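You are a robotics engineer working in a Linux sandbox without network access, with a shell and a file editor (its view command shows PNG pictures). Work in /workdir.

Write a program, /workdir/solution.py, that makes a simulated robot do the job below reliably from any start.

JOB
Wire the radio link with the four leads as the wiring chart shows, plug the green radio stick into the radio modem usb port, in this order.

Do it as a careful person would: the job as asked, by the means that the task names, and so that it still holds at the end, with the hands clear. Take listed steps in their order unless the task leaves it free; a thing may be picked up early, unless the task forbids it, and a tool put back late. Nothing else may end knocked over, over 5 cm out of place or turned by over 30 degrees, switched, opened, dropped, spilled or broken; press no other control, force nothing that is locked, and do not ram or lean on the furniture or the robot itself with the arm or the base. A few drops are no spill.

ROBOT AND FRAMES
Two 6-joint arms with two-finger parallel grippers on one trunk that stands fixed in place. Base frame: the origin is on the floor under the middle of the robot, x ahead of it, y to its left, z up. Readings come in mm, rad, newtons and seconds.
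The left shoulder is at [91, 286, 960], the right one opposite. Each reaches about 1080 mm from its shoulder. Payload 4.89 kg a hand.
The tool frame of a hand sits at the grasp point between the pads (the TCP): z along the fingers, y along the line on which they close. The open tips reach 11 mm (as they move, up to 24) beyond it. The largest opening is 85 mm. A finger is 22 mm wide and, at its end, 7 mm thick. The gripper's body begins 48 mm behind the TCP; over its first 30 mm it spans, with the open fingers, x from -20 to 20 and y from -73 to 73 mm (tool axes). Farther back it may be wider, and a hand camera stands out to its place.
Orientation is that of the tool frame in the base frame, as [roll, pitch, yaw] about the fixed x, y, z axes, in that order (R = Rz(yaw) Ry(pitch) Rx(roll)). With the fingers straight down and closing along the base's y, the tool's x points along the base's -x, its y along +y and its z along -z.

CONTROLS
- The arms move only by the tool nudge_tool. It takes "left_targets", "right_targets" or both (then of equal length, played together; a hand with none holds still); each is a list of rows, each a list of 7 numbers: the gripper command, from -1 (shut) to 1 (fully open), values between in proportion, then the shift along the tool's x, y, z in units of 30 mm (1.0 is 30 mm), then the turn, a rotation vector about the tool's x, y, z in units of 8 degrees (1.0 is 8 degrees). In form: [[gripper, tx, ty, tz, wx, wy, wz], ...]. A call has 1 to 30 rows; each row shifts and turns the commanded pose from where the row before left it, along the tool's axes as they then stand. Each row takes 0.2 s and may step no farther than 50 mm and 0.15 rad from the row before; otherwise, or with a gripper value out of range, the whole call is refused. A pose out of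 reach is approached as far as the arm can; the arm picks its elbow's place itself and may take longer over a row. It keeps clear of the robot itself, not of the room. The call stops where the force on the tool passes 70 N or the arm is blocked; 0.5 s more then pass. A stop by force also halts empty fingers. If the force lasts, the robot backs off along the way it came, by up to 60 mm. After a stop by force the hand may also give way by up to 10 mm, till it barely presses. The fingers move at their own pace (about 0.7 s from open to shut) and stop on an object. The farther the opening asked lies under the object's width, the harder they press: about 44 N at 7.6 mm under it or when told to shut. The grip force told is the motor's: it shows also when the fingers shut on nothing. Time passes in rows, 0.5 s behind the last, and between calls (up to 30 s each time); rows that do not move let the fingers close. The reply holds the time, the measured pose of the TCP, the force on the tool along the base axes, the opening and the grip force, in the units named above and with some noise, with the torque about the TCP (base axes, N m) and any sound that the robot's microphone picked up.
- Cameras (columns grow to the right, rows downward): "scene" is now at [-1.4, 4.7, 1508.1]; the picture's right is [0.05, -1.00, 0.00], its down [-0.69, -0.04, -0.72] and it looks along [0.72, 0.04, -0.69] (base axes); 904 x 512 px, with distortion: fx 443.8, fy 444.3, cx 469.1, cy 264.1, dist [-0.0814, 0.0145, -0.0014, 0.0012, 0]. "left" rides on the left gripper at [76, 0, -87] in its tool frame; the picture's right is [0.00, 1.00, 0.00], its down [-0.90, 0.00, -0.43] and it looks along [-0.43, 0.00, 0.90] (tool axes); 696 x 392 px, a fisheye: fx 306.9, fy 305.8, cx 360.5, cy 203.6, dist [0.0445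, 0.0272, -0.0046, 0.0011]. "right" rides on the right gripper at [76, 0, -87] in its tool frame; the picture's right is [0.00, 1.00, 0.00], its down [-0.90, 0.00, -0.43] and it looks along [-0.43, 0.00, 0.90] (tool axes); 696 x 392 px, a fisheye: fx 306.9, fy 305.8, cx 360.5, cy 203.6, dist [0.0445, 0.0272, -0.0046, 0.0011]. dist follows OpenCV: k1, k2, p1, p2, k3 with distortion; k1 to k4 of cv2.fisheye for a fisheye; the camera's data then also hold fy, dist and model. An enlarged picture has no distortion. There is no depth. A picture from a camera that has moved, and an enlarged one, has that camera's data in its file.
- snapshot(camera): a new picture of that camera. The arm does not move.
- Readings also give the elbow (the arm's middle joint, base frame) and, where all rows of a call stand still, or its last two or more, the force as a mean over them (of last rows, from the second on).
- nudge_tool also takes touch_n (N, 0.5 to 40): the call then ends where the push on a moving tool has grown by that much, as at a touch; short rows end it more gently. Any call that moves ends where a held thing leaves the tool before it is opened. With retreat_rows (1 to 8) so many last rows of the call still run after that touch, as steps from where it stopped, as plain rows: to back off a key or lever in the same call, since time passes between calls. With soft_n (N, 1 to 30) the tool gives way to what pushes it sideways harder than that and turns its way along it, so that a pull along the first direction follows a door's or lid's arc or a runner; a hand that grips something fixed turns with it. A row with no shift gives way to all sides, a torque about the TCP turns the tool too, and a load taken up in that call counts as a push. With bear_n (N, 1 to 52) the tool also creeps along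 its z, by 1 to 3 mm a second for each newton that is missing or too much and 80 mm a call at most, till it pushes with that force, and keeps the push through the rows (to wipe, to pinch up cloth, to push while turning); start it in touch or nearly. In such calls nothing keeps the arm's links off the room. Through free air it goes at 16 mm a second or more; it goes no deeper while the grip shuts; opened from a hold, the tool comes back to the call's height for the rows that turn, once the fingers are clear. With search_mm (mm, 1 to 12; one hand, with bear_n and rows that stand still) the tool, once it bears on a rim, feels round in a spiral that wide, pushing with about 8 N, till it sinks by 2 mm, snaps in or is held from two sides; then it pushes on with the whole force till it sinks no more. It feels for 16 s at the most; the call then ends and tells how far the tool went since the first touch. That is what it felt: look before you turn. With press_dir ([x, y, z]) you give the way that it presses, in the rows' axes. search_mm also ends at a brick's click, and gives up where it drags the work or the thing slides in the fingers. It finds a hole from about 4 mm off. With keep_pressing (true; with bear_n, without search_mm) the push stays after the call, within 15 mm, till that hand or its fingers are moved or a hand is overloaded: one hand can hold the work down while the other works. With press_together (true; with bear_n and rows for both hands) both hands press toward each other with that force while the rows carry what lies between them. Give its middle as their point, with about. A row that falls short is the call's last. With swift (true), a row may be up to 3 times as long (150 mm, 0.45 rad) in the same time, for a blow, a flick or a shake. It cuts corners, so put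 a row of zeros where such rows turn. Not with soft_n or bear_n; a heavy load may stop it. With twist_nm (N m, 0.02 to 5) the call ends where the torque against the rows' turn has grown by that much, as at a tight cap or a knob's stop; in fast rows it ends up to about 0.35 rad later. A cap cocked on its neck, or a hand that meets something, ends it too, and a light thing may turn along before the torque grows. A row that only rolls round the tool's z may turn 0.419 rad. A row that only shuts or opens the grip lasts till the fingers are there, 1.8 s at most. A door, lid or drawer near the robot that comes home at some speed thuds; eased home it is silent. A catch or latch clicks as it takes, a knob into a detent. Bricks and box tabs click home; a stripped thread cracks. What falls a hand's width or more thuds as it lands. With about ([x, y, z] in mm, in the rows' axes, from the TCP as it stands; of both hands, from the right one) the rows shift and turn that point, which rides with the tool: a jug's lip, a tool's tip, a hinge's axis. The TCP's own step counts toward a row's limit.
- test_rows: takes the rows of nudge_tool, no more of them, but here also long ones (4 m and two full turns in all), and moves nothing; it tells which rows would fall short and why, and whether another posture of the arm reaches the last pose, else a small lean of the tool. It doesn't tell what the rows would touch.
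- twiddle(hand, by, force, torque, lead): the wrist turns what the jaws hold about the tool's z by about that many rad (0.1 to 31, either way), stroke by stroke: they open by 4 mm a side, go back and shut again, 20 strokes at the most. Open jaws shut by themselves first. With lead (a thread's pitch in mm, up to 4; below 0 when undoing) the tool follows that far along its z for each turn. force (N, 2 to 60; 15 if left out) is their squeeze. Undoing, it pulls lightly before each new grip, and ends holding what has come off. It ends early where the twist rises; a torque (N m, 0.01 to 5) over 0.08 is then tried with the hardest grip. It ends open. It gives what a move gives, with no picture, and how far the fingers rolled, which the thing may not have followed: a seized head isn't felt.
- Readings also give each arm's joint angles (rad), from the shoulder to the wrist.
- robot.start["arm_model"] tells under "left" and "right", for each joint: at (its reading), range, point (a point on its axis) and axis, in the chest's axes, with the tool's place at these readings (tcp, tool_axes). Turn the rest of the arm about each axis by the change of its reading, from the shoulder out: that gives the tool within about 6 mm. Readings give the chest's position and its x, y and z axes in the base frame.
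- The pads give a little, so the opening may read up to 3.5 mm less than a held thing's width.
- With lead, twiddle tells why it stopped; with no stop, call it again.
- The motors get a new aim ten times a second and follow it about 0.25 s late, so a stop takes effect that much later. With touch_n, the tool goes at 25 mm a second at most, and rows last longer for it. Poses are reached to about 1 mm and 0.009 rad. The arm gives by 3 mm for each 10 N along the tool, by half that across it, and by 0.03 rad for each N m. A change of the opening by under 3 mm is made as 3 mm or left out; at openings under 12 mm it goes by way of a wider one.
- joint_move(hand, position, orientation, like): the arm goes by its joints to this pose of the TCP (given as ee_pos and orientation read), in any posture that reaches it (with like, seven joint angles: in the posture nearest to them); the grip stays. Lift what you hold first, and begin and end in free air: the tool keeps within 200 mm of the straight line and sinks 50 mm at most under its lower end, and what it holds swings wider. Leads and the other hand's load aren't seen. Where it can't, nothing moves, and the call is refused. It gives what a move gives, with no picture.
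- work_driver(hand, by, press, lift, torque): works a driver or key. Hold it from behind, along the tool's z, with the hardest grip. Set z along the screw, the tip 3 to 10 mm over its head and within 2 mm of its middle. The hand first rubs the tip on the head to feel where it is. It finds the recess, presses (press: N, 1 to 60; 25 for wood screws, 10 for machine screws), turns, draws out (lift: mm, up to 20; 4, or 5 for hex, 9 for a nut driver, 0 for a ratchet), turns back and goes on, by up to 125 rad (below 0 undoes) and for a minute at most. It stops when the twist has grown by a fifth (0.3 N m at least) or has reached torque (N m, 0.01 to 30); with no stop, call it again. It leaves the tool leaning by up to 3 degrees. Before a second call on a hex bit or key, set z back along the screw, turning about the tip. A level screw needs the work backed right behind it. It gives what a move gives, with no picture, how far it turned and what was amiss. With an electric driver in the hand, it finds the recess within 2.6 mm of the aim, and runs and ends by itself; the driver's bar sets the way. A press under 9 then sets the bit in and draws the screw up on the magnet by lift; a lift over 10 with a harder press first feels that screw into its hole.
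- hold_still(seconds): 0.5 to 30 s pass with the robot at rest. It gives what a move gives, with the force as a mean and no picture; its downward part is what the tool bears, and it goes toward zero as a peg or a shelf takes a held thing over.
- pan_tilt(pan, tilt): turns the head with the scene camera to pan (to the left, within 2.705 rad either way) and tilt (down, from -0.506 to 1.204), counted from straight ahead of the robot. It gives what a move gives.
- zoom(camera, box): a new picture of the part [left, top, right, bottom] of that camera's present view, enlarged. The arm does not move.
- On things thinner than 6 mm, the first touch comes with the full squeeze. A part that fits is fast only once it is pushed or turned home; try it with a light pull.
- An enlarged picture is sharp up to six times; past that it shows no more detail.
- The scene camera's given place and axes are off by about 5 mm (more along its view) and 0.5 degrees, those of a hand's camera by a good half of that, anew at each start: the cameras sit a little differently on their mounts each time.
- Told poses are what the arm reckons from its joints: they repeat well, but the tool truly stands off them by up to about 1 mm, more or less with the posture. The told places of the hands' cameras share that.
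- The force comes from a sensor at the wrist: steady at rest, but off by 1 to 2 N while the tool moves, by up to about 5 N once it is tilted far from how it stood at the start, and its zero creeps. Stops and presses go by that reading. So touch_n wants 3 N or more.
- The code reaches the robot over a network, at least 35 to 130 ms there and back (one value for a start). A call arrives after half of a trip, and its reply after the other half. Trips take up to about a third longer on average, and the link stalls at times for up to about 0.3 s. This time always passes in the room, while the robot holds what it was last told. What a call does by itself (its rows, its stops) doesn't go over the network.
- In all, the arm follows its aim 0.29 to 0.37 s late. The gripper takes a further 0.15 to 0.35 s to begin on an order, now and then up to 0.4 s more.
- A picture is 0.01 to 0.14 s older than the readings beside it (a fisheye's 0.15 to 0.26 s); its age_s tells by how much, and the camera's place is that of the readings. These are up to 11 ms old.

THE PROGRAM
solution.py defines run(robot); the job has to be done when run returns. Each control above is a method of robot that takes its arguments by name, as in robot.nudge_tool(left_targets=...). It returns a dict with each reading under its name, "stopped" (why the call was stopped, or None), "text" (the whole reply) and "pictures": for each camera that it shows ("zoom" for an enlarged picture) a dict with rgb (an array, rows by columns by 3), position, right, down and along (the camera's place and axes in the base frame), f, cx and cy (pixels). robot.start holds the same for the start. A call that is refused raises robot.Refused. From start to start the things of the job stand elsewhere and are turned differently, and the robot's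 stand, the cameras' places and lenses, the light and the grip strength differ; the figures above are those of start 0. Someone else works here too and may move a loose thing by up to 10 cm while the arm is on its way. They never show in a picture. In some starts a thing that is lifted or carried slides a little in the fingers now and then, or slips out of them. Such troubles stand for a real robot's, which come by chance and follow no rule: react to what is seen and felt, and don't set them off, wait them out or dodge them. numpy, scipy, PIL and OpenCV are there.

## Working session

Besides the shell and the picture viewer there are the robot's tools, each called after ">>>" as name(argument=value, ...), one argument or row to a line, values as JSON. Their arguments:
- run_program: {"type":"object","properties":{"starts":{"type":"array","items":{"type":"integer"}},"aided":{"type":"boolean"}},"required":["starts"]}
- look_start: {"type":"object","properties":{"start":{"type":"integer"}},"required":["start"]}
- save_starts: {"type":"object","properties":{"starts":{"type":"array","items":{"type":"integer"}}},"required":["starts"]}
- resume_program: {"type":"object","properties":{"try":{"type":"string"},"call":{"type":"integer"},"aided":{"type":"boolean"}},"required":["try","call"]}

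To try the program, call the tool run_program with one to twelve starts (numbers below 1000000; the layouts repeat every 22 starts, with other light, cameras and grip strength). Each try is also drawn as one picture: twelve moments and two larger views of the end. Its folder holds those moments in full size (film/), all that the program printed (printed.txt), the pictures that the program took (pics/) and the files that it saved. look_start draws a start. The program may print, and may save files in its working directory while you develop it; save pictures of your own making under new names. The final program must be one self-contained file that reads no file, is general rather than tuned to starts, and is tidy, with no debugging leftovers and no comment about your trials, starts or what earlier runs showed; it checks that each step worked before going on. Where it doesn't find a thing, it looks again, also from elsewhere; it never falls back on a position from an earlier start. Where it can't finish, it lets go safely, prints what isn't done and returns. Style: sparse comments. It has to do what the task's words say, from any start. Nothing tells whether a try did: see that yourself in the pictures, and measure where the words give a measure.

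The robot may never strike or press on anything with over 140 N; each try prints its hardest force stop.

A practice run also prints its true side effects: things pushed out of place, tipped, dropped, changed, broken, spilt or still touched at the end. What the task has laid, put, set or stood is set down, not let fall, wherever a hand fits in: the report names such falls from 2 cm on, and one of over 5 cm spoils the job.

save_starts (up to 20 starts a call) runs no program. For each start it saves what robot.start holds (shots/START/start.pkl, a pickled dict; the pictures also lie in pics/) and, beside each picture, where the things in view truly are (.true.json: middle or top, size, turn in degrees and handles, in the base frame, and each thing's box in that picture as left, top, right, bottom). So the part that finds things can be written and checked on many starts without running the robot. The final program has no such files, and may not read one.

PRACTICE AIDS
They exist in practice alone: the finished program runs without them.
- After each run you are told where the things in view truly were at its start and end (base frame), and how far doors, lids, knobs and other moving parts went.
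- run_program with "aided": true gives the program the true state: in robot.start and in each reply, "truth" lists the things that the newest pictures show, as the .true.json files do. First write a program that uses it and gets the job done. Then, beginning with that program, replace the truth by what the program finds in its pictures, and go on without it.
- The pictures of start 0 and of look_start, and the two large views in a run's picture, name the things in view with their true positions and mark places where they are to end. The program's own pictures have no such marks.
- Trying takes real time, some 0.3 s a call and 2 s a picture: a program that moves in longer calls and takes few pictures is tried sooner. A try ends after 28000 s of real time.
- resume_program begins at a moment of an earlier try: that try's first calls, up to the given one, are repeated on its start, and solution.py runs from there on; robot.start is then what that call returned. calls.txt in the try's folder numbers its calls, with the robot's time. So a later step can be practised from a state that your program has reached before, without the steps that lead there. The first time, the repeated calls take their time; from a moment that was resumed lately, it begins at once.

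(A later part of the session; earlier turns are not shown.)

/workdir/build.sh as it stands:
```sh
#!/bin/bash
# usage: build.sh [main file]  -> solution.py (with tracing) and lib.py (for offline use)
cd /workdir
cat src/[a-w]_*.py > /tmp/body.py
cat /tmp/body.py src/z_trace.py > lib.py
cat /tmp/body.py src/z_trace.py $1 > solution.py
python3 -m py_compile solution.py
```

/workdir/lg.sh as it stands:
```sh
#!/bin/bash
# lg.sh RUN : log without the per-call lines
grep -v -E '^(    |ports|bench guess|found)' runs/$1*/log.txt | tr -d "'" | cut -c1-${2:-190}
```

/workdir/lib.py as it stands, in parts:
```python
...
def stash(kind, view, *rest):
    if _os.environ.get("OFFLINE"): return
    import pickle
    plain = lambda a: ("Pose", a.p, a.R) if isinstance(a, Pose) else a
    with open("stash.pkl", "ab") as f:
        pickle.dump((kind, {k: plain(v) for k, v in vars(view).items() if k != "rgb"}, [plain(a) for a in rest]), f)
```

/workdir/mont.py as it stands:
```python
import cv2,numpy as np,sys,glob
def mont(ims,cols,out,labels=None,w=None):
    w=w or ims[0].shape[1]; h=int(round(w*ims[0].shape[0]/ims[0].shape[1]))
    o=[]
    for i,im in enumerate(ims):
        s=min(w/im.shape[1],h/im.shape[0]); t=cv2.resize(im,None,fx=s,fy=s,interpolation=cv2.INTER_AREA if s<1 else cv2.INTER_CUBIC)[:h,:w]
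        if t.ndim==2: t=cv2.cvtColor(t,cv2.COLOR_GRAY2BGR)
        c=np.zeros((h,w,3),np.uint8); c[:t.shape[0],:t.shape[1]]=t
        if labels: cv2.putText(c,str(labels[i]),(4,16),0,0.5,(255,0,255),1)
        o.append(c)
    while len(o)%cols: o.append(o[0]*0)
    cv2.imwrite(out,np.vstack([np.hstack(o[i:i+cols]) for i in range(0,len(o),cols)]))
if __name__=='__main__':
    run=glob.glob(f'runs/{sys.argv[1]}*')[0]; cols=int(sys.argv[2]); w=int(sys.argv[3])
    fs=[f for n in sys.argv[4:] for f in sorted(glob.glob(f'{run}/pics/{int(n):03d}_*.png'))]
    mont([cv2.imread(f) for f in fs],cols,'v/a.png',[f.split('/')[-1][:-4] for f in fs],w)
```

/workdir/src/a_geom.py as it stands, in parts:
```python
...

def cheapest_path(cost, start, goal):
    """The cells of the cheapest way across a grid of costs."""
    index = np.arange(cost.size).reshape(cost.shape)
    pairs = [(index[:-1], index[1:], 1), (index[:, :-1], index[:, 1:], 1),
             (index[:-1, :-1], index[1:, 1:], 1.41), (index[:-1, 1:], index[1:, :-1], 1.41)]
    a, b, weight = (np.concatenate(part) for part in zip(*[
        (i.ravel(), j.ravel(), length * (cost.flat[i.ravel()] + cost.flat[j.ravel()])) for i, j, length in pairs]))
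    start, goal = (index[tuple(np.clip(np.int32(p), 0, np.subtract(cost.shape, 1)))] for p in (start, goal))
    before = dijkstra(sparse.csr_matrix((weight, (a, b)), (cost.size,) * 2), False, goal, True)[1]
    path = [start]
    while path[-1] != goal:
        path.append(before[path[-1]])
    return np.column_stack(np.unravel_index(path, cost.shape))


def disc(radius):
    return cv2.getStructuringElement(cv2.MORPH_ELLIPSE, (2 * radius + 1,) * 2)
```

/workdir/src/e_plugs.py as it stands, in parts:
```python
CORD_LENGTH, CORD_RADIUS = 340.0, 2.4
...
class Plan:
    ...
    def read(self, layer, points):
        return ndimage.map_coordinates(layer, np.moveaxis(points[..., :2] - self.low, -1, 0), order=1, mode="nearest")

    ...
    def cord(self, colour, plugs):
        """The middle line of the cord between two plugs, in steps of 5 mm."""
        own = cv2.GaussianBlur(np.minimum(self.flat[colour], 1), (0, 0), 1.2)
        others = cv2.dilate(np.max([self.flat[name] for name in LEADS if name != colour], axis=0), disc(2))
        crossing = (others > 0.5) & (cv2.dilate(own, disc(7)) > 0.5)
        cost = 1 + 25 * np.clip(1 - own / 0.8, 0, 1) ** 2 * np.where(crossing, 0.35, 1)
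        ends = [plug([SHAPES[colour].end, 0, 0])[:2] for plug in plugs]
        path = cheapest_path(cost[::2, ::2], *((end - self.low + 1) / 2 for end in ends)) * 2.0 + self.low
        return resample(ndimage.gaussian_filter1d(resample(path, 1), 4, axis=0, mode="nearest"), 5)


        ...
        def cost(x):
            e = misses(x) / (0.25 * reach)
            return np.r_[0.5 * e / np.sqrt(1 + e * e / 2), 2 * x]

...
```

View /workdir/v/a.png

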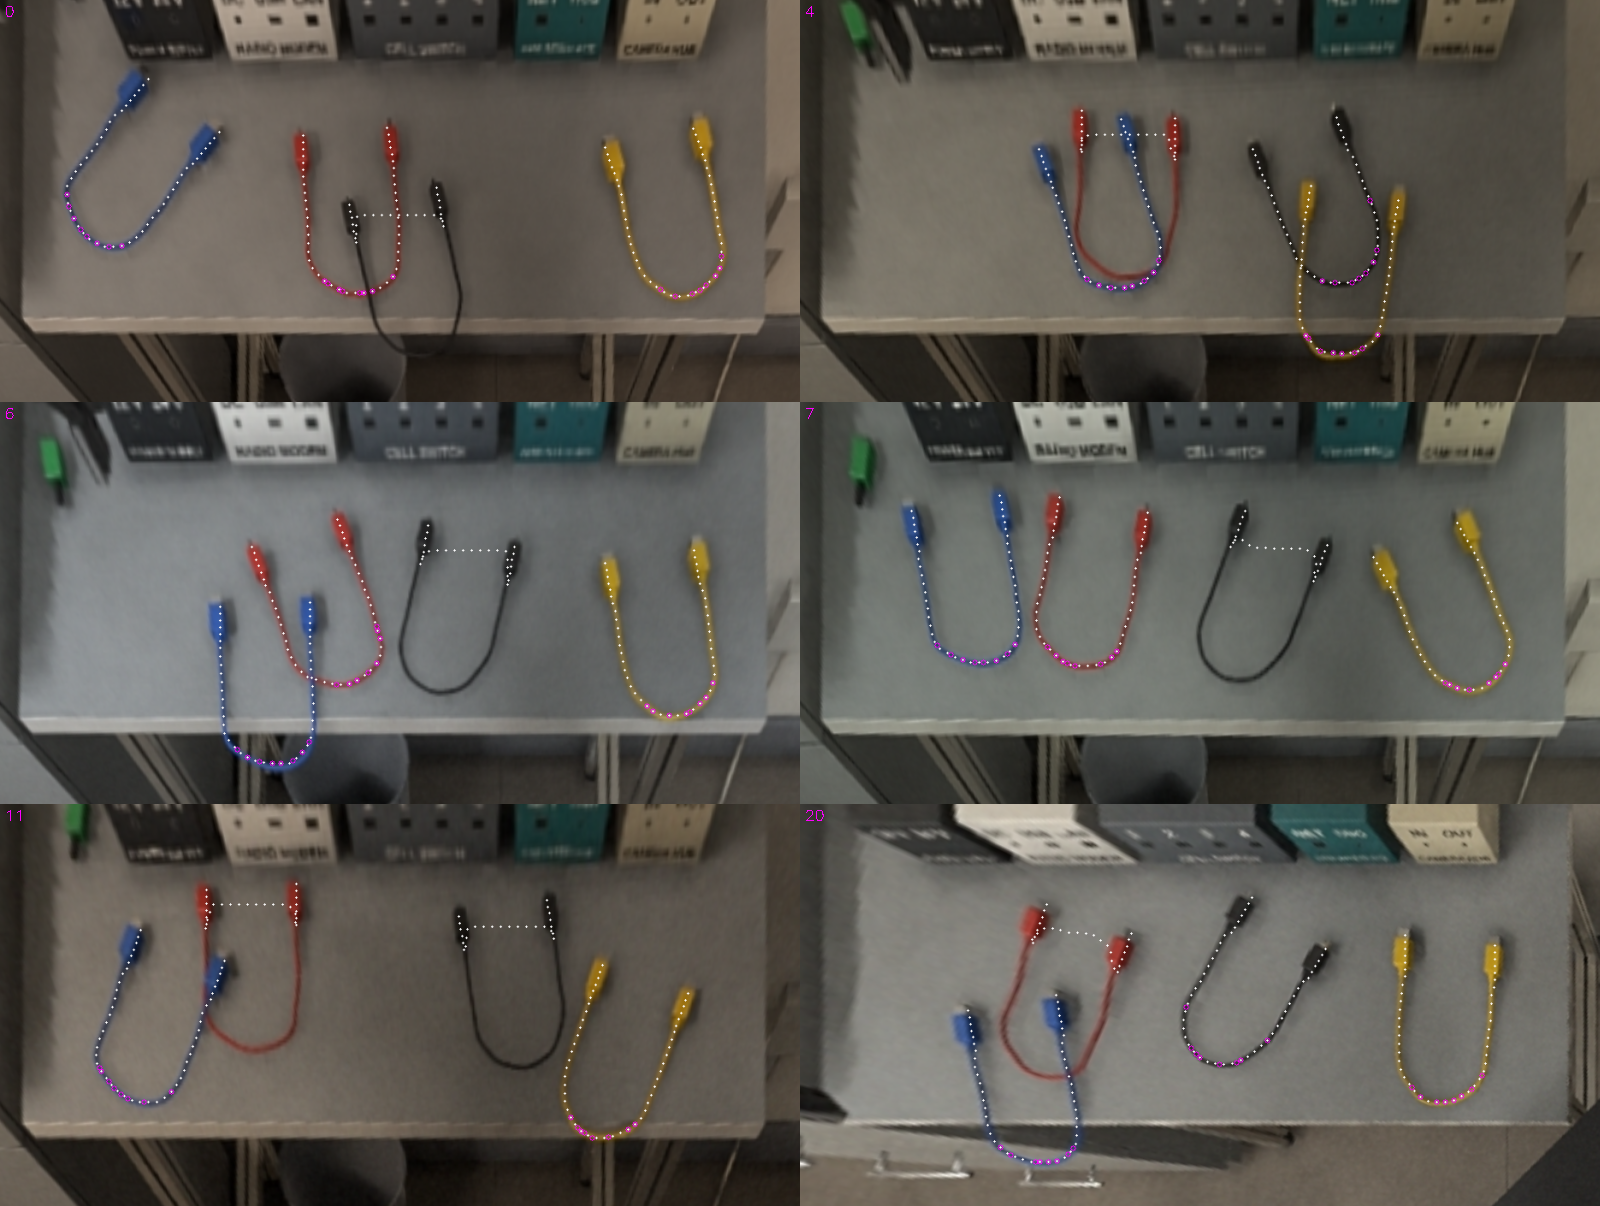

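```bash
cd /workdir; python3 - <<'E'
p='src/a_geom.py'; s=open(p).read()
a=s.index('def cheapest_path('); b=s.index('def disc(')
s=s[:a]+'''def cheapest_path(cost, ends, length):
    """The cells of a cheap way between two ends across a grid of costs, drawn out towards the given length."""
    index = np.arange(cost.size).reshape(cost.shape)
    cells = np.column_stack(np.unravel_index(index.ravel(), cost.shape))
    pairs = [(index[:-1], index[1:]), (index[:, :-1], index[:, 1:]),
             (index[:-1, :-1], index[1:, 1:]), (index[:-1, 1:], index[1:, :-1])]
    a, b = (np.concatenate([part.ravel() for part in side]) for side in zip(*pairs))

    def graph(a, b, weight):
        return sparse.csr_matrix((weight * np.linalg.norm(cells[a] - cells[b], axis=1), (a, b)), (cost.size,) * 2)

    total, trees = 0, []
    for end in ends:
        root = index[tuple(np.clip(np.int32(end), 0, np.subtract(cost.shape, 1)))]
        spent, before = dijkstra(graph(a, b, (cost.flat[a] + cost.flat[b]) / 2), False, root, True)
        reached = np.flatnonzero(before >= 0)
        total += spent + 12 * abs(dijkstra(graph(reached, before[reached], 1), False, root) - length / 2)
        trees.append(before)
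    halves = [[total.argmin()], [total.argmin()]]
    for half, before in zip(halves, trees):
        while before[half[-1]] >= 0:
            half.append(before[half[-1]])
    return cells[halves[0][::-1] + halves[1][1:]]


'''+s[b:]
open(p,'w').write(s)
p='src/e_plugs.py'; s=open(p).read()
s=s.replace("cheapest_path(cost[::2, ::2], *((end - self.low + 1) / 2 for end in ends)) * 2.0","cheapest_path(cost[::2, ::2], (ends - self.low + 1) / 2, 0.52 * CORD_LENGTH) * 2.0")
open(p,'w').write(s)
E
./build.sh; time python3 t_lift.py 0 4 6 5 11 20 | grep -E "black|red"
```

```text
0 black 285 [255, 270, 285] 4
0 red 345 [185, 195, 215, 220, 225, 230, 245, 250] 4
4 black 340 [175, 180, 190, 195, 210, 280, 205, 220] 4
4 red 340 [280, 175, 180, 210, 175, 180, 270, 260] 4
6 black 340 [190, 200, 205, 240, 175, 185, 180, 190] 4
6 red 340 [175, 180, 190, 195, 210, 245, 220, 230] 4
5 black 345 [230, 215, 220, 175, 220, 180, 250, 190] 4
5 red 345 [170, 175, 185, 210, 190, 205, 215, 230] 4
11 black 340 [180, 175, 185, 200, 200, 210, 225, 240] 4
11 red 345 [195, 210, 175, 185, 215, 200, 215, 230] 2
20 black 350 [185, 170, 175, 235, 190, 255, 210, 215] 4
20 red 350 [170, 180, 185, 200, 245, 240, 235, 260] 2
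real	0m21.762s
user	0m21.089s
sys	0m0.942s
```

View /workdir/v/a.png

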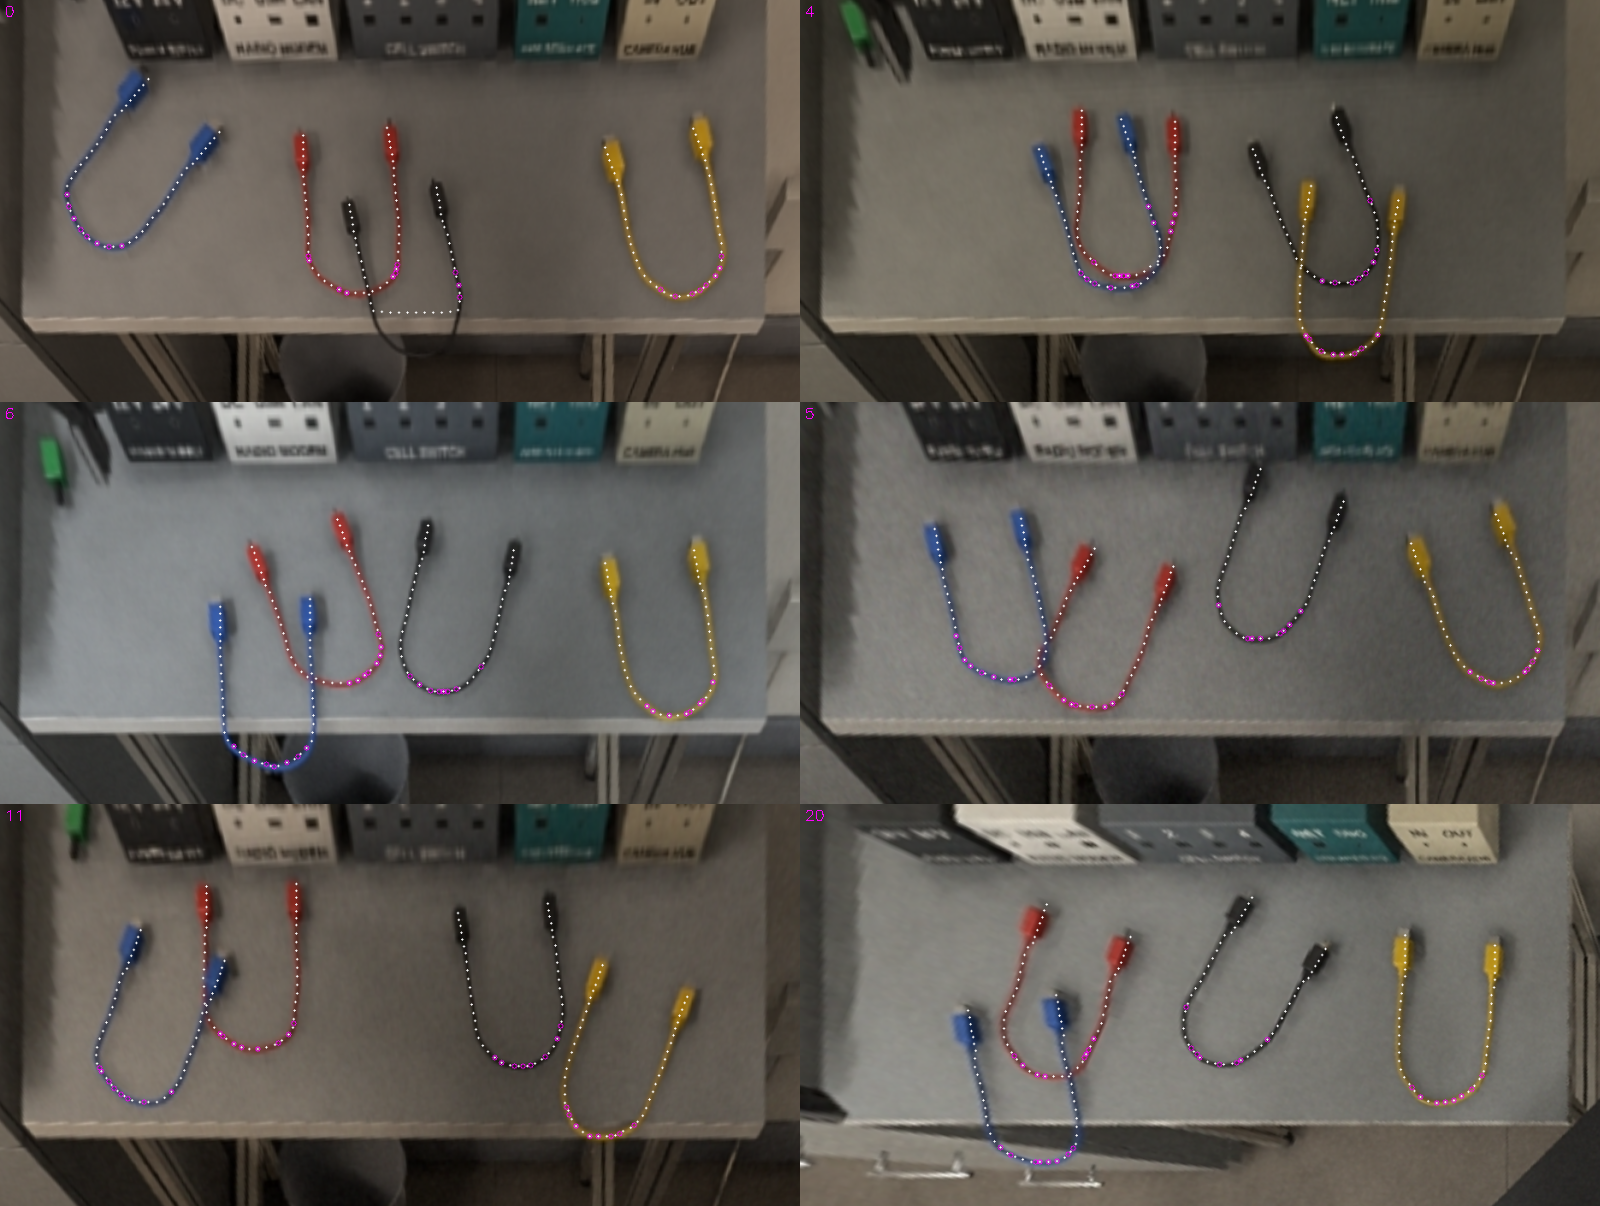

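```bash
cd /workdir
./build.sh
```

```text
(no output)
```

>>> run_program(
  starts=[0,4,5,9,11,15,18,20],
)

```text
start 0: the program ran to its end; ended at 1173 s after 490 calls; force stops 0; side effects: none; picture: runs/020_start0/film.png
truly, at the start (base frame, mm): blue network lead middle [738.0, 422.0, 743.0]; blue network plug middle [855.0, 400.0, 747.0], turned -127.0 degrees; blue network plug middle [792.0, 317.0, 747.0], turned -127.0 degrees; red trigger lead middle [682.0, 144.0, 743.0]; red trigger plug middle [783.0, 205.0, 747.0], turned -85.0 degrees; red trigger plug middle [793.0, 101.0, 747.0], turned -85.0 degrees; black power lead middle [613.0, 73.0, 744.0]; black power plug middle [705.0, 147.0, 748.0], turned -76.0 degrees; black power plug middle [726.0, 46.0, 747.0], turned -75.0 degrees; yellow network lead middle [682.0, -231.0, 743.0]; yellow network plug middle [772.0, -155.0, 747.0], turned -76.0 degrees; yellow network plug middle [798.0, -256.0, 747.0], turned -76.0 degrees; green radio stick middle [998.0, 486.0, 748.0], turned -68.0 degrees; yellow cleaning cloth middle [819.0, 708.0, 851.0], its own corners [[948.0, 849.0, 851.0], [688.0, 839.0, 851.0], [695.0, 576.0, 851.0], [954.0, 586.0, 852.0]], 100% lying open
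truly, at the end (base frame, mm): blue network lead middle [777.0, -13.0, 763.0]; blue network plug middle [880.0, 41.0, 781.0], turned -90.0 degrees; blue network plug middle [880.0, -68.0, 780.0], turned -90.0 degrees; red trigger lead middle [776.0, -150.0, 761.0]; red trigger plug middle [881.0, -112.0, 780.0], turned -90.0 degrees; red trigger plug middle [881.0, -186.0, 780.0], turned -90.0 degrees; black power lead middle [776.0, 305.0, 760.0]; black power plug middle [878.0, 338.0, 780.0], turned -91.0 degrees; black power plug middle [879.0, 267.0, 780.0], turned -88.0 degrees; yellow network lead middle [776.0, 134.0, 763.0]; yellow network plug middle [880.0, 186.0, 781.0], turned -90.0 degrees; yellow network plug middle [880.0, 82.0, 780.0], turned -90.0 degrees; green radio stick middle [865.0, 227.0, 780.0], turned -90.0 degrees; radio modem usb port middle [901.0, 227.0, 780.0], turned -90.0 degrees
truly, parts that move: top tool drawer unit drawer slides from 0 (shut) to 405 (open) mm: 0 at the start, 0 to 0 on the way, 0 at the end
Trying again: the black plug did not click into DC
Trying again: the black plug did not click into DC

start 4: the program ran to its end; ended at 899 s after 391 calls; force stops 0; side effects: none; picture: runs/020_start4/film.png
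truly, at the start (base frame, mm): blue network lead middle [686.0, 190.0, 745.0]; blue network plug middle [770.0, 271.0, 747.0], turned -69.0 degrees; blue network plug middle [805.0, 175.0, 747.0], turned -75.0 degrees; red trigger lead middle [701.0, 178.0, 743.0]; red trigger plug middle [812.0, 229.0, 747.0], turned -91.0 degrees; red trigger plug middle [802.0, 121.0, 747.0], turned -88.0 degrees; black power lead middle [695.0, -64.0, 743.0]; black power plug middle [772.0, 24.0, 747.0], turned -68.0 degrees; black power plug middle [812.0, -72.0, 747.0], turned -68.0 degrees; yellow network lead middle [614.0, -74.0, 743.0]; yellow network plug middle [726.0, -33.0, 748.0], turned -95.0 degrees; yellow network plug middle [714.0, -136.0, 747.0], turned -96.0 degrees; green radio stick middle [918.0, 484.0, 748.0], turned -71.0 degrees
truly, at the end (base frame, mm): blue network lead middle [777.0, -19.0, 761.0]; blue network plug middle [880.0, 42.0, 780.0], turned -90.0 degrees; blue network plug middle [880.0, -69.0, 781.0], turned -90.0 degrees; red trigger lead middle [776.0, -149.0, 761.0]; red trigger plug middle [881.0, -112.0, 780.0], turned -90.0 degrees; red trigger plug middle [881.0, -186.0, 780.0], turned -90.0 degrees; black power lead middle [776.0, 303.0, 762.0]; black power plug middle [879.0, 337.0, 780.0], turned -90.0 degrees; black power plug middle [878.0, 268.0, 781.0], turned -90.0 degrees; yellow network lead middle [776.0, 134.0, 764.0]; yellow network plug middle [880.0, 186.0, 780.0], turned -90.0 degrees; yellow network plug middle [880.0, 81.0, 781.0], turned -90.0 degrees; green radio stick middle [864.0, 227.0, 782.0], turned -90.0 degrees; radio modem usb port middle [901.0, 227.0, 780.0], turned -90.0 degrees
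truly, parts that move: top tool drawer unit drawer slides from 0 (shut) to 405 (open) mm: 0 at the start, 0 to 0 on the way, 0 at the end

start 5: the program ran to its end; ended at 890 s after 405 calls; force stops 0; side effects: none; picture: runs/020_start5/film.png
truly, at the start (base frame, mm): blue network lead middle [698.0, 372.0, 745.0]; blue network plug middle [794.0, 447.0, 747.0], turned -77.0 degrees; blue network plug middle [810.0, 347.0, 748.0], turned -76.0 degrees; red trigger lead middle [663.0, 266.0, 745.0]; red trigger plug middle [773.0, 275.0, 747.0], turned -115.0 degrees; red trigger plug middle [750.0, 179.0, 747.0], turned -111.0 degrees; black power lead middle [748.0, 66.0, 743.0]; black power plug middle [864.0, 80.0, 747.0], turned -109.0 degrees; black power plug middle [830.0, -18.0, 747.0], turned -109.0 degrees; yellow network lead middle [699.0, -199.0, 743.0]; yellow network plug middle [779.0, -112.0, 747.0], turned -69.0 degrees; yellow network plug middle [817.0, -208.0, 747.0], turned -68.0 degrees; green radio stick middle [1000.0, 526.0, 748.0], turned -73.0 degrees
truly, at the end (base frame, mm): blue network lead middle [777.0, 37.0, 763.0]; blue network plug middle [880.0, 92.0, 781.0], turned -90.0 degrees; blue network plug middle [880.0, -18.0, 780.0], turned -90.0 degrees; red trigger lead middle [775.0, -99.0, 768.0]; red trigger plug middle [881.0, -136.0, 780.0], turned 90.0 degrees; red trigger plug middle [881.0, -62.0, 780.0], turned 90.0 degrees; black power lead middle [776.0, 353.0, 763.0]; black power plug middle [878.0, 388.0, 781.0], turned -90.0 degrees; black power plug middle [878.0, 318.0, 781.0], turned -90.0 degrees; yellow network lead middle [776.0, 183.0, 763.0]; yellow network plug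 middle [880.0, 235.0, 781.0], turned -90.0 degrees; yellow network plug middle [880.0, 132.0, 781.0], turned -90.0 degrees; green radio stick middle [864.0, 276.0, 781.0], turned -90.0 degrees; radio modem usb port middle [901.0, 277.0, 780.0], turned -90.0 degrees
truly, parts that move: top tool drawer unit drawer slides from 0 (shut) to 405 (open) mm: 0 at the start, 0 to 0 on the way, 0 at the end

start 9: the program ran to its end; ended at 1061 s after 512 calls; force stops 0; side effects: none; picture: runs/020_start9/film.png
truly, at the start (base frame, mm): blue network lead middle [720.0, 434.0, 743.0]; blue network plug middle [838.0, 446.0, 747.0], turned -110.0 degrees; blue network plug middle [802.0, 348.0, 747.0], turned -110.0 degrees; red trigger lead middle [637.0, 309.0, 743.0]; red trigger plug middle [754.0, 291.0, 747.0], turned -125.0 degrees; red trigger plug middle [695.0, 205.0, 747.0], turned -124.0 degrees; black power lead middle [531.0, 316.0, 745.0]; black power plug middle [640.0, 266.0, 748.0], turned -139.0 degrees; black power plug middle [552.0, 201.0, 747.0], turned -143.0 degrees; yellow network lead middle [384.0, 86.0, 743.0]; yellow network plug middle [489.0, 32.0, 747.0], turned -143.0 degrees; yellow network plug middle [406.0, -30.0, 747.0], turned -143.0 degrees
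truly, at the end (base frame, mm): blue network lead middle [539.0, 148.0, 769.0]; blue network plug middle [652.0, 115.0, 781.0], turned -135.0 degrees; blue network plug middle [575.0, 36.0, 780.0], turned -135.0 degrees; red trigger lead middle [443.0, 52.0, 760.0]; red trigger plug middle [544.0, 5.0, 780.0], turned -135.0 degrees; red trigger plug middle [491.0, -47.0, 780.0], turned -135.0 degrees; black power lead middle [760.0, 370.0, 763.0]; black power plug middle [860.0, 325.0, 781.0], turned -135.0 degrees; black power plug middle [810.0, 276.0, 781.0], turned -135.0 degrees; yellow network lead middle [644.0, 253.0, 763.0]; yellow network plug middle [754.0, 216.0, 780.0], turned -135.0 degrees; yellow network plug middle [680.0, 143.0, 781.0], turned -135.0 degrees; green radio stick middle [771.0, 257.0, 782.0], turned -135.0 degrees; radio modem usb port middle [798.0, 231.0, 780.0], turned -135.0 degrees
truly, parts that move: top tool drawer unit drawer slides from 0 (shut) to 405 (open) mm: 0 at the start, 0 to 0 on the way, 0 at the end; second tool drawer unit drawer slides from 0 (shut) to 405 (open) mm: 0 at the start, 0 to 0 on the way, 0 at the end
Trying again: the right hand did not get where it was sent

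start 11: the program ran to its end; ended at 785 s after 367 calls; force stops 0; side effects: none; picture: runs/020_start11/film.png
truly, at the start (base frame, mm): blue network lead middle [678.0, 388.0, 743.0]; blue network plug middle [796.0, 401.0, 747.0], turned -110.0 degrees; blue network plug middle [760.0, 303.0, 747.0], turned -110.0 degrees; red trigger lead middle [739.0, 264.0, 743.0]; red trigger plug middle [844.0, 317.0, 747.0], turned -90.0 degrees; red trigger plug middle [846.0, 213.0, 747.0], turned -89.0 degrees; black power lead middle [721.0, -46.0, 743.0]; black power plug middle [816.0, 20.0, 747.0], turned -81.0 degrees; black power plug middle [832.0, -83.0, 747.0], turned -81.0 degrees; yellow network lead middle [638.0, -152.0, 743.0]; yellow network plug middle [756.0, -137.0, 747.0], turned -108.0 degrees; yellow network plug middle [723.0, -235.0, 747.0], turned -108.0 degrees; green radio stick middle [933.0, 465.0, 748.0], turned -97.0 degrees; yellow cleaning cloth middle [819.0, 708.0, 851.0], its own corners [[948.0, 849.0, 851.0], [688.0, 839.0, 851.0], [695.0, 576.0, 851.0], [954.0, 586.0, 852.0]], 100% lying open
truly, at the end (base frame, mm): blue network lead middle [776.0, -14.0, 765.0]; blue network plug middle [880.0, 41.0, 780.0], turned -90.0 degrees; blue network plug middle [880.0, -68.0, 781.0], turned -90.0 degrees; red trigger lead middle [776.0, -150.0, 761.0]; red trigger plug middle [881.0, -112.0, 780.0], turned -90.0 degrees; red trigger plug middle [881.0, -186.0, 780.0], turned -90.0 degrees; black power lead middle [776.0, 303.0, 763.0]; black power plug middle [878.0, 338.0, 781.0], turned -90.0 degrees; black power plug middle [878.0, 268.0, 781.0], turned -90.0 degrees; yellow network lead middle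 [776.0, 135.0, 769.0]; yellow network plug middle [880.0, 186.0, 781.0], turned -90.0 degrees; yellow network plug middle [880.0, 81.0, 781.0], turned -90.0 degrees; green radio stick middle [864.0, 227.0, 782.0], turned -90.0 degrees; radio modem usb port middle [901.0, 227.0, 780.0], turned -90.0 degrees
truly, parts that move: top tool drawer unit drawer slides from 0 (shut) to 405 (open) mm: 0 at the start, 0 to 0 on the way, 0 at the end

start 15: the program ran to its end; ended at 1071 s after 497 calls; force stops 0; side effects: none; picture: runs/020_start15/film.png
truly, at the start (base frame, mm): blue network lead middle [700.0, 333.0, 743.0]; blue network plug middle [805.0, 388.0, 747.0], turned -88.0 degrees; blue network plug middle [808.0, 284.0, 747.0], turned -88.0 degrees; red trigger lead middle [730.0, 0.0, 743.0]; red trigger plug middle [809.0, 92.0, 747.0], turned -62.0 degrees; red trigger plug middle [845.0, -5.0, 747.0], turned -66.0 degrees; black power lead middle [632.0, 2.0, 744.0]; black power plug middle [725.0, 72.0, 747.0], turned -80.0 degrees; black power plug middle [745.0, -33.0, 748.0], turned -81.0 degrees; yellow network lead middle [664.0, -206.0, 743.0]; yellow network plug middle [728.0, -106.0, 747.0], turned -58.0 degrees; yellow network plug middle [782.0, -194.0, 747.0], turned -58.0 degrees; green radio stick middle [938.0, 437.0, 748.0], turned -104.0 degrees
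truly, at the end (base frame, mm): blue network lead middle [776.0, -13.0, 763.0]; blue network plug middle [880.0, 41.0, 780.0], turned -90.0 degrees; blue network plug middle [880.0, -68.0, 781.0], turned -90.0 degrees; red trigger lead middle [776.0, -149.0, 761.0]; red trigger plug middle [881.0, -112.0, 780.0], turned -90.0 degrees; red trigger plug middle [881.0, -186.0, 780.0], turned -90.0 degrees; black power lead middle [774.0, 310.0, 774.0]; black power plug middle [878.0, 338.0, 780.0], turned -90.0 degrees; black power plug middle [879.0, 268.0, 780.0], turned -90.0 degrees; yellow network lead middle [776.0, 131.0, 765.0]; yellow network plug middle [880.0, 186.0, 781.0], turned -90.0 degrees; yellow network plug middle [880.0, 81.0, 781.0], turned -90.0 degrees; green radio stick middle [864.0, 227.0, 782.0], turned -90.0 degrees; radio modem usb port middle [901.0, 227.0, 780.0], turned -90.0 degrees
truly, parts that move: top tool drawer unit drawer slides from 0 (shut) to 405 (open) mm: 0 at the start, 0 to 0 on the way, 0 at the end
Trying again: the black plug did not click into 24V
Trying again: the black plug did not click into DC

start 18: the program ran to its end; ended at 969 s after 460 calls; force stops 0; side effects: none; picture: runs/020_start18/film.png
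truly, at the start (base frame, mm): blue network lead middle [797.0, 491.0, 743.0]; blue network plug middle [860.0, 391.0, 747.0], turned -174.0 degrees; blue network plug middle [757.0, 379.0, 747.0], turned -174.0 degrees; red trigger lead middle [595.0, 317.0, 745.0]; red trigger plug middle [706.0, 270.0, 747.0], turned -140.0 degrees; red trigger plug middle [625.0, 204.0, 747.0], turned -135.0 degrees; black power lead middle [526.0, 254.0, 743.0]; black power plug middle [644.0, 256.0, 747.0], turned -117.0 degrees; black power plug middle [597.0, 161.0, 747.0], turned -116.0 degrees; yellow network lead middle [394.0, 120.0, 743.0]; yellow network plug middle [461.0, 22.0, 747.0], turned -172.0 degrees; yellow network plug middle [358.0, 7.0, 747.0], turned -172.0 degrees
truly, at the end (base frame, mm): blue network lead middle [539.0, 149.0, 764.0]; blue network plug middle [652.0, 114.0, 780.0], turned -135.0 degrees; blue network plug middle [574.0, 36.0, 780.0], turned -135.0 degrees; red trigger lead middle [443.0, 53.0, 761.0]; red trigger plug middle [544.0, 5.0, 780.0], turned -135.0 degrees; red trigger plug middle [491.0, -47.0, 780.0], turned -135.0 degrees; black power lead middle [763.0, 374.0, 763.0]; black power plug middle [860.0, 325.0, 781.0], turned -135.0 degrees; black power plug middle [810.0, 276.0, 781.0], turned -135.0 degrees; yellow network lead middle [643.0, 253.0, 765.0]; yellow network plug middle [754.0, 216.0, 780.0], turned -135.0 degrees; yellow network plug middle [680.0, 143.0, 781.0], turned -134.0 degrees; green radio stick middle [771.0, 257.0, 782.0], turned -135.0 degrees; radio modem usb port middle [798.0, 231.0, 780.0], turned -135.0 degrees
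truly, parts that move: top tool drawer unit drawer slides from 0 (shut) to 405 (open) mm: 0 at the start, 0 to 0 on the way, 0 at the end; second tool drawer unit drawer slides from 0 (shut) to 405 (open) mm: 0 at the start, 0 to 0 on the way, 0 at the end
Trying again: the right hand did not get where it was sent
Trying again: the fingers did not close cleanly on the green plug

start 20: the program ran to its end; ended at 1270 s after 612 calls; force stops 0; side effects: none; picture: runs/020_start20/film.png
truly, at the start (base frame, mm): blue network lead middle [630.0, 480.0, 743.0]; blue network plug middle [748.0, 463.0, 747.0], turned -124.0 degrees; blue network plug middle [688.0, 377.0, 748.0], turned -124.0 degrees; red trigger lead middle [686.0, 393.0, 743.0]; red trigger plug middle [779.0, 320.0, 747.0], turned -154.0 degrees; red trigger plug middle [686.0, 274.0, 747.0], turned -154.0 degrees; black power lead middle [547.0, 236.0, 743.0]; black power plug middle [621.0, 146.0, 747.0], turned -167.0 degrees; black power plug middle [520.0, 122.0, 747.0], turned -167.0 degrees; yellow network lead middle [346.0, 92.0, 743.0]; yellow network plug middle [454.0, 45.0, 747.0], turned -139.0 degrees; yellow network plug middle [375.0, -23.0, 747.0], turned -139.0 degrees
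truly, at the end (base frame, mm): blue network lead middle [539.0, 148.0, 764.0]; blue network plug middle [652.0, 114.0, 780.0], turned -135.0 degrees; blue network plug middle [575.0, 36.0, 780.0], turned -135.0 degrees; red trigger lead middle [443.0, 53.0, 761.0]; red trigger plug middle [544.0, 5.0, 780.0], turned -135.0 degrees; red trigger plug middle [491.0, -47.0, 780.0], turned -135.0 degrees; black power lead middle [763.0, 373.0, 763.0]; black power plug middle [860.0, 325.0, 781.0], turned -135.0 degrees; black power plug middle [811.0, 276.0, 781.0], turned -135.0 degrees; yellow network lead middle [644.0, 253.0, 765.0]; yellow network plug middle [754.0, 216.0, 780.0], turned -135.0 degrees; yellow network plug middle [680.0, 142.0, 781.0], turned -135.0 degrees; green radio stick middle [772.0, 257.0, 782.0], turned -135.0 degrees; radio modem usb port middle [798.0, 231.0, 780.0], turned -135.0 degrees
truly, parts that move: top tool drawer unit drawer slides from 0 (shut) to 405 (open) mm: 0 at the start, 0 to 0 on the way, 0 at the end; second tool drawer unit drawer slides from 0 (shut) to 405 (open) mm: 0 at the start, 0 to 0 on the way, 0 at the end
Trying again: the right hand did not get where it was sent
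Trying again: the right hand did not get where it was sent
Trying again: the right hand did not get where it was sent
Trying again: the black plug did not click into 24V
Trying again: the black plug did not click into 24V
Trying again: the black plug sits badly in the hand
Trying again: the green plug could not be brought within reach
```

```bash
cd /workdir; cp solution.py old/solution_020.py; cp -r src old/src_020; for s in 0 15 20; do echo == $s; ./lg.sh 020_start$s 150 | grep -B9 -E "TROUBLE.*(click|badly)" | grep -v -E "^(staged|taking|overview|covers|touch)"; done
```

```text
== 0
shut 16.00 44.00
fit black 0.97 [-0.2 -0.4 -0.2] [-0.1 1.2 0.4]
fit black 1.00 [-0.7 0.3 0.2] [0.0 0.8 -0.2]
slide 0.27 [-0.7 0.0 0.2] [0.0 0.8 0.0]
fit black 1.00 [-0.5 0.3 0.3] [0.1 0.8 -0.3]
slide 0.14 [-0.5 0.0 0.3] [0.0 0.8 0.0]
pushed False [-2.1 0.1 3.5] the left tool went since the first touch: [6.6, -0.1, 3.7]
pushed again False [-1.7 -0.0 3.8]
TROUBLE the black plug did not click into DC
--
shut 16.00 43.70
fit black 1.00 [0.8 0.1 -0.3] [0.0 2.0 -0.4]
fit black 1.00 [-0.4 0.1 0.2] [-0.0 0.1 -0.3]
slide 0.09 [-0.4 0.0 0.2] [0.0 0.1 0.0]
fit black 1.00 [-0.3 0.1 0.3] [0.0 0.1 -0.3]
slide 0.11 [-0.3 0.0 0.3] [0.0 0.1 0.0]
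pushed False [-4.3 -0.2 3.2] the left tool went since the first touch: [4.9, -0.4, 3.4]
pushed again False [-2.6 -0.2 4.1]
TROUBLE the black plug did not click into DC
== 15
shut 15.80 44.70
fit black 1.00 [0.1 0.7 -0.1] [0.0 -1.4 -0.5]
fit black 0.83 [9.0 -0.1 -0.2] [0.2 26.6 0.5]
slide 6.20 [9.0 0.0 -0.2] [0.0 26.6 0.0]
fit black 0.88 [0.4 -0.1 0.1] [0.1 1.9 0.1]
slide 0.43 [0.4 0.0 0.1] [0.0 1.9 0.0]
pushed False [5.3 -2.1 -7.3] the left tool went since the first touch: [3.5, -2.1, -6.1]
pushed again False [7.2 -2.3 -8.1]
TROUBLE the black plug did not click into 24V
--
slide 0.04 [-0.2 0.0 0.1] [0.0 0.2 0.0]
fit black 0.95 [8.7 0.3 1.4] [0.2 27.6 -0.1]
slide 6.68 [8.7 0.0 1.4] [0.0 27.6 0.0]
fit black 1.00 [-0.2 0.3 -0.1] [0.2 0.1 -0.2]
slide 0.15 [-0.2 0.0 -0.1] [0.0 0.1 0.0]
fit black 0.89 [0.2 0.1 0.8] [0.1 1.9 0.4]
slide 0.88 [0.2 0.0 0.8] [0.0 1.9 0.0]
pushed False [1.9 -1.9 -6.9] the left tool went since the first touch: [1.4, -2.5, -8.7]
pushed again False [8.2 -2.1 -13.5]
TROUBLE the black plug did not click into DC
== 20
shut 15.80 32.90
fit black 0.77 [8.0 0.2 -0.5] [0.1 25.3 -0.0]
fit black 0.85 [0.7 0.2 -0.0] [0.1 0.9 0.3]
slide 0.22 [0.7 0.0 -0.0] [0.0 0.9 0.0]
fit black 0.84 [0.2 0.1 -0.1] [0.1 1.0 0.2]
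slide 0.22 [0.2 0.0 -0.1] [0.0 1.0 0.0]
pushed False [-1.7 -1.1 3.0] the left tool went since the first touch: [6.4, -5.5, 3.6]
pushed again False [-0.2 -1.0 2.6]
TROUBLE the black plug did not click into 24V
--
shut 15.80 33.20
fit black 0.97 [-0.1 0.6 -0.3] [0.1 -0.7 -0.6]
fit black 1.00 [-0.1 0.6 -0.4] [0.1 0.8 -0.8]
slide 0.35 [-0.1 0.0 -0.4] [0.0 0.8 0.0]
fit black 1.00 [0.4 0.6 -0.2] [0.1 0.5 -0.7]
slide 0.12 [0.4 0.0 -0.2] [0.0 0.5 0.0]
pushed False [-2.7 -0.9 3.3] the left tool went since the first touch: [5.7, -4.7, 4.1]
pushed again False [-1.8 -0.9 3.3]
TROUBLE the black plug did not click into 24V
--
shut 15.80 32.70
fit black 0.79 [8.1 0.0 -0.3] [0.1 25.6 0.0]
fit black 0.94 [-5.8 0.2 1.1] [0.2 3.3 0.3]
slide 0.69 [-5.8 0.0 1.1] [0.0 3.3 0.0]
fit black 1.00 [-9.5 0.7 -3.1] [0.3 -23.3 -0.8]
slide 5.94 [-9.5 0.0 -3.1] [0.0 -23.3 0.0]
fit black 1.00 [0.4 0.7 -0.3] [0.1 -0.7 -0.9]
slide 0.10 [0.4 0.0 -0.3] [0.0 -0.7 0.0]
TROUBLE the black plug sits badly in the hand
```

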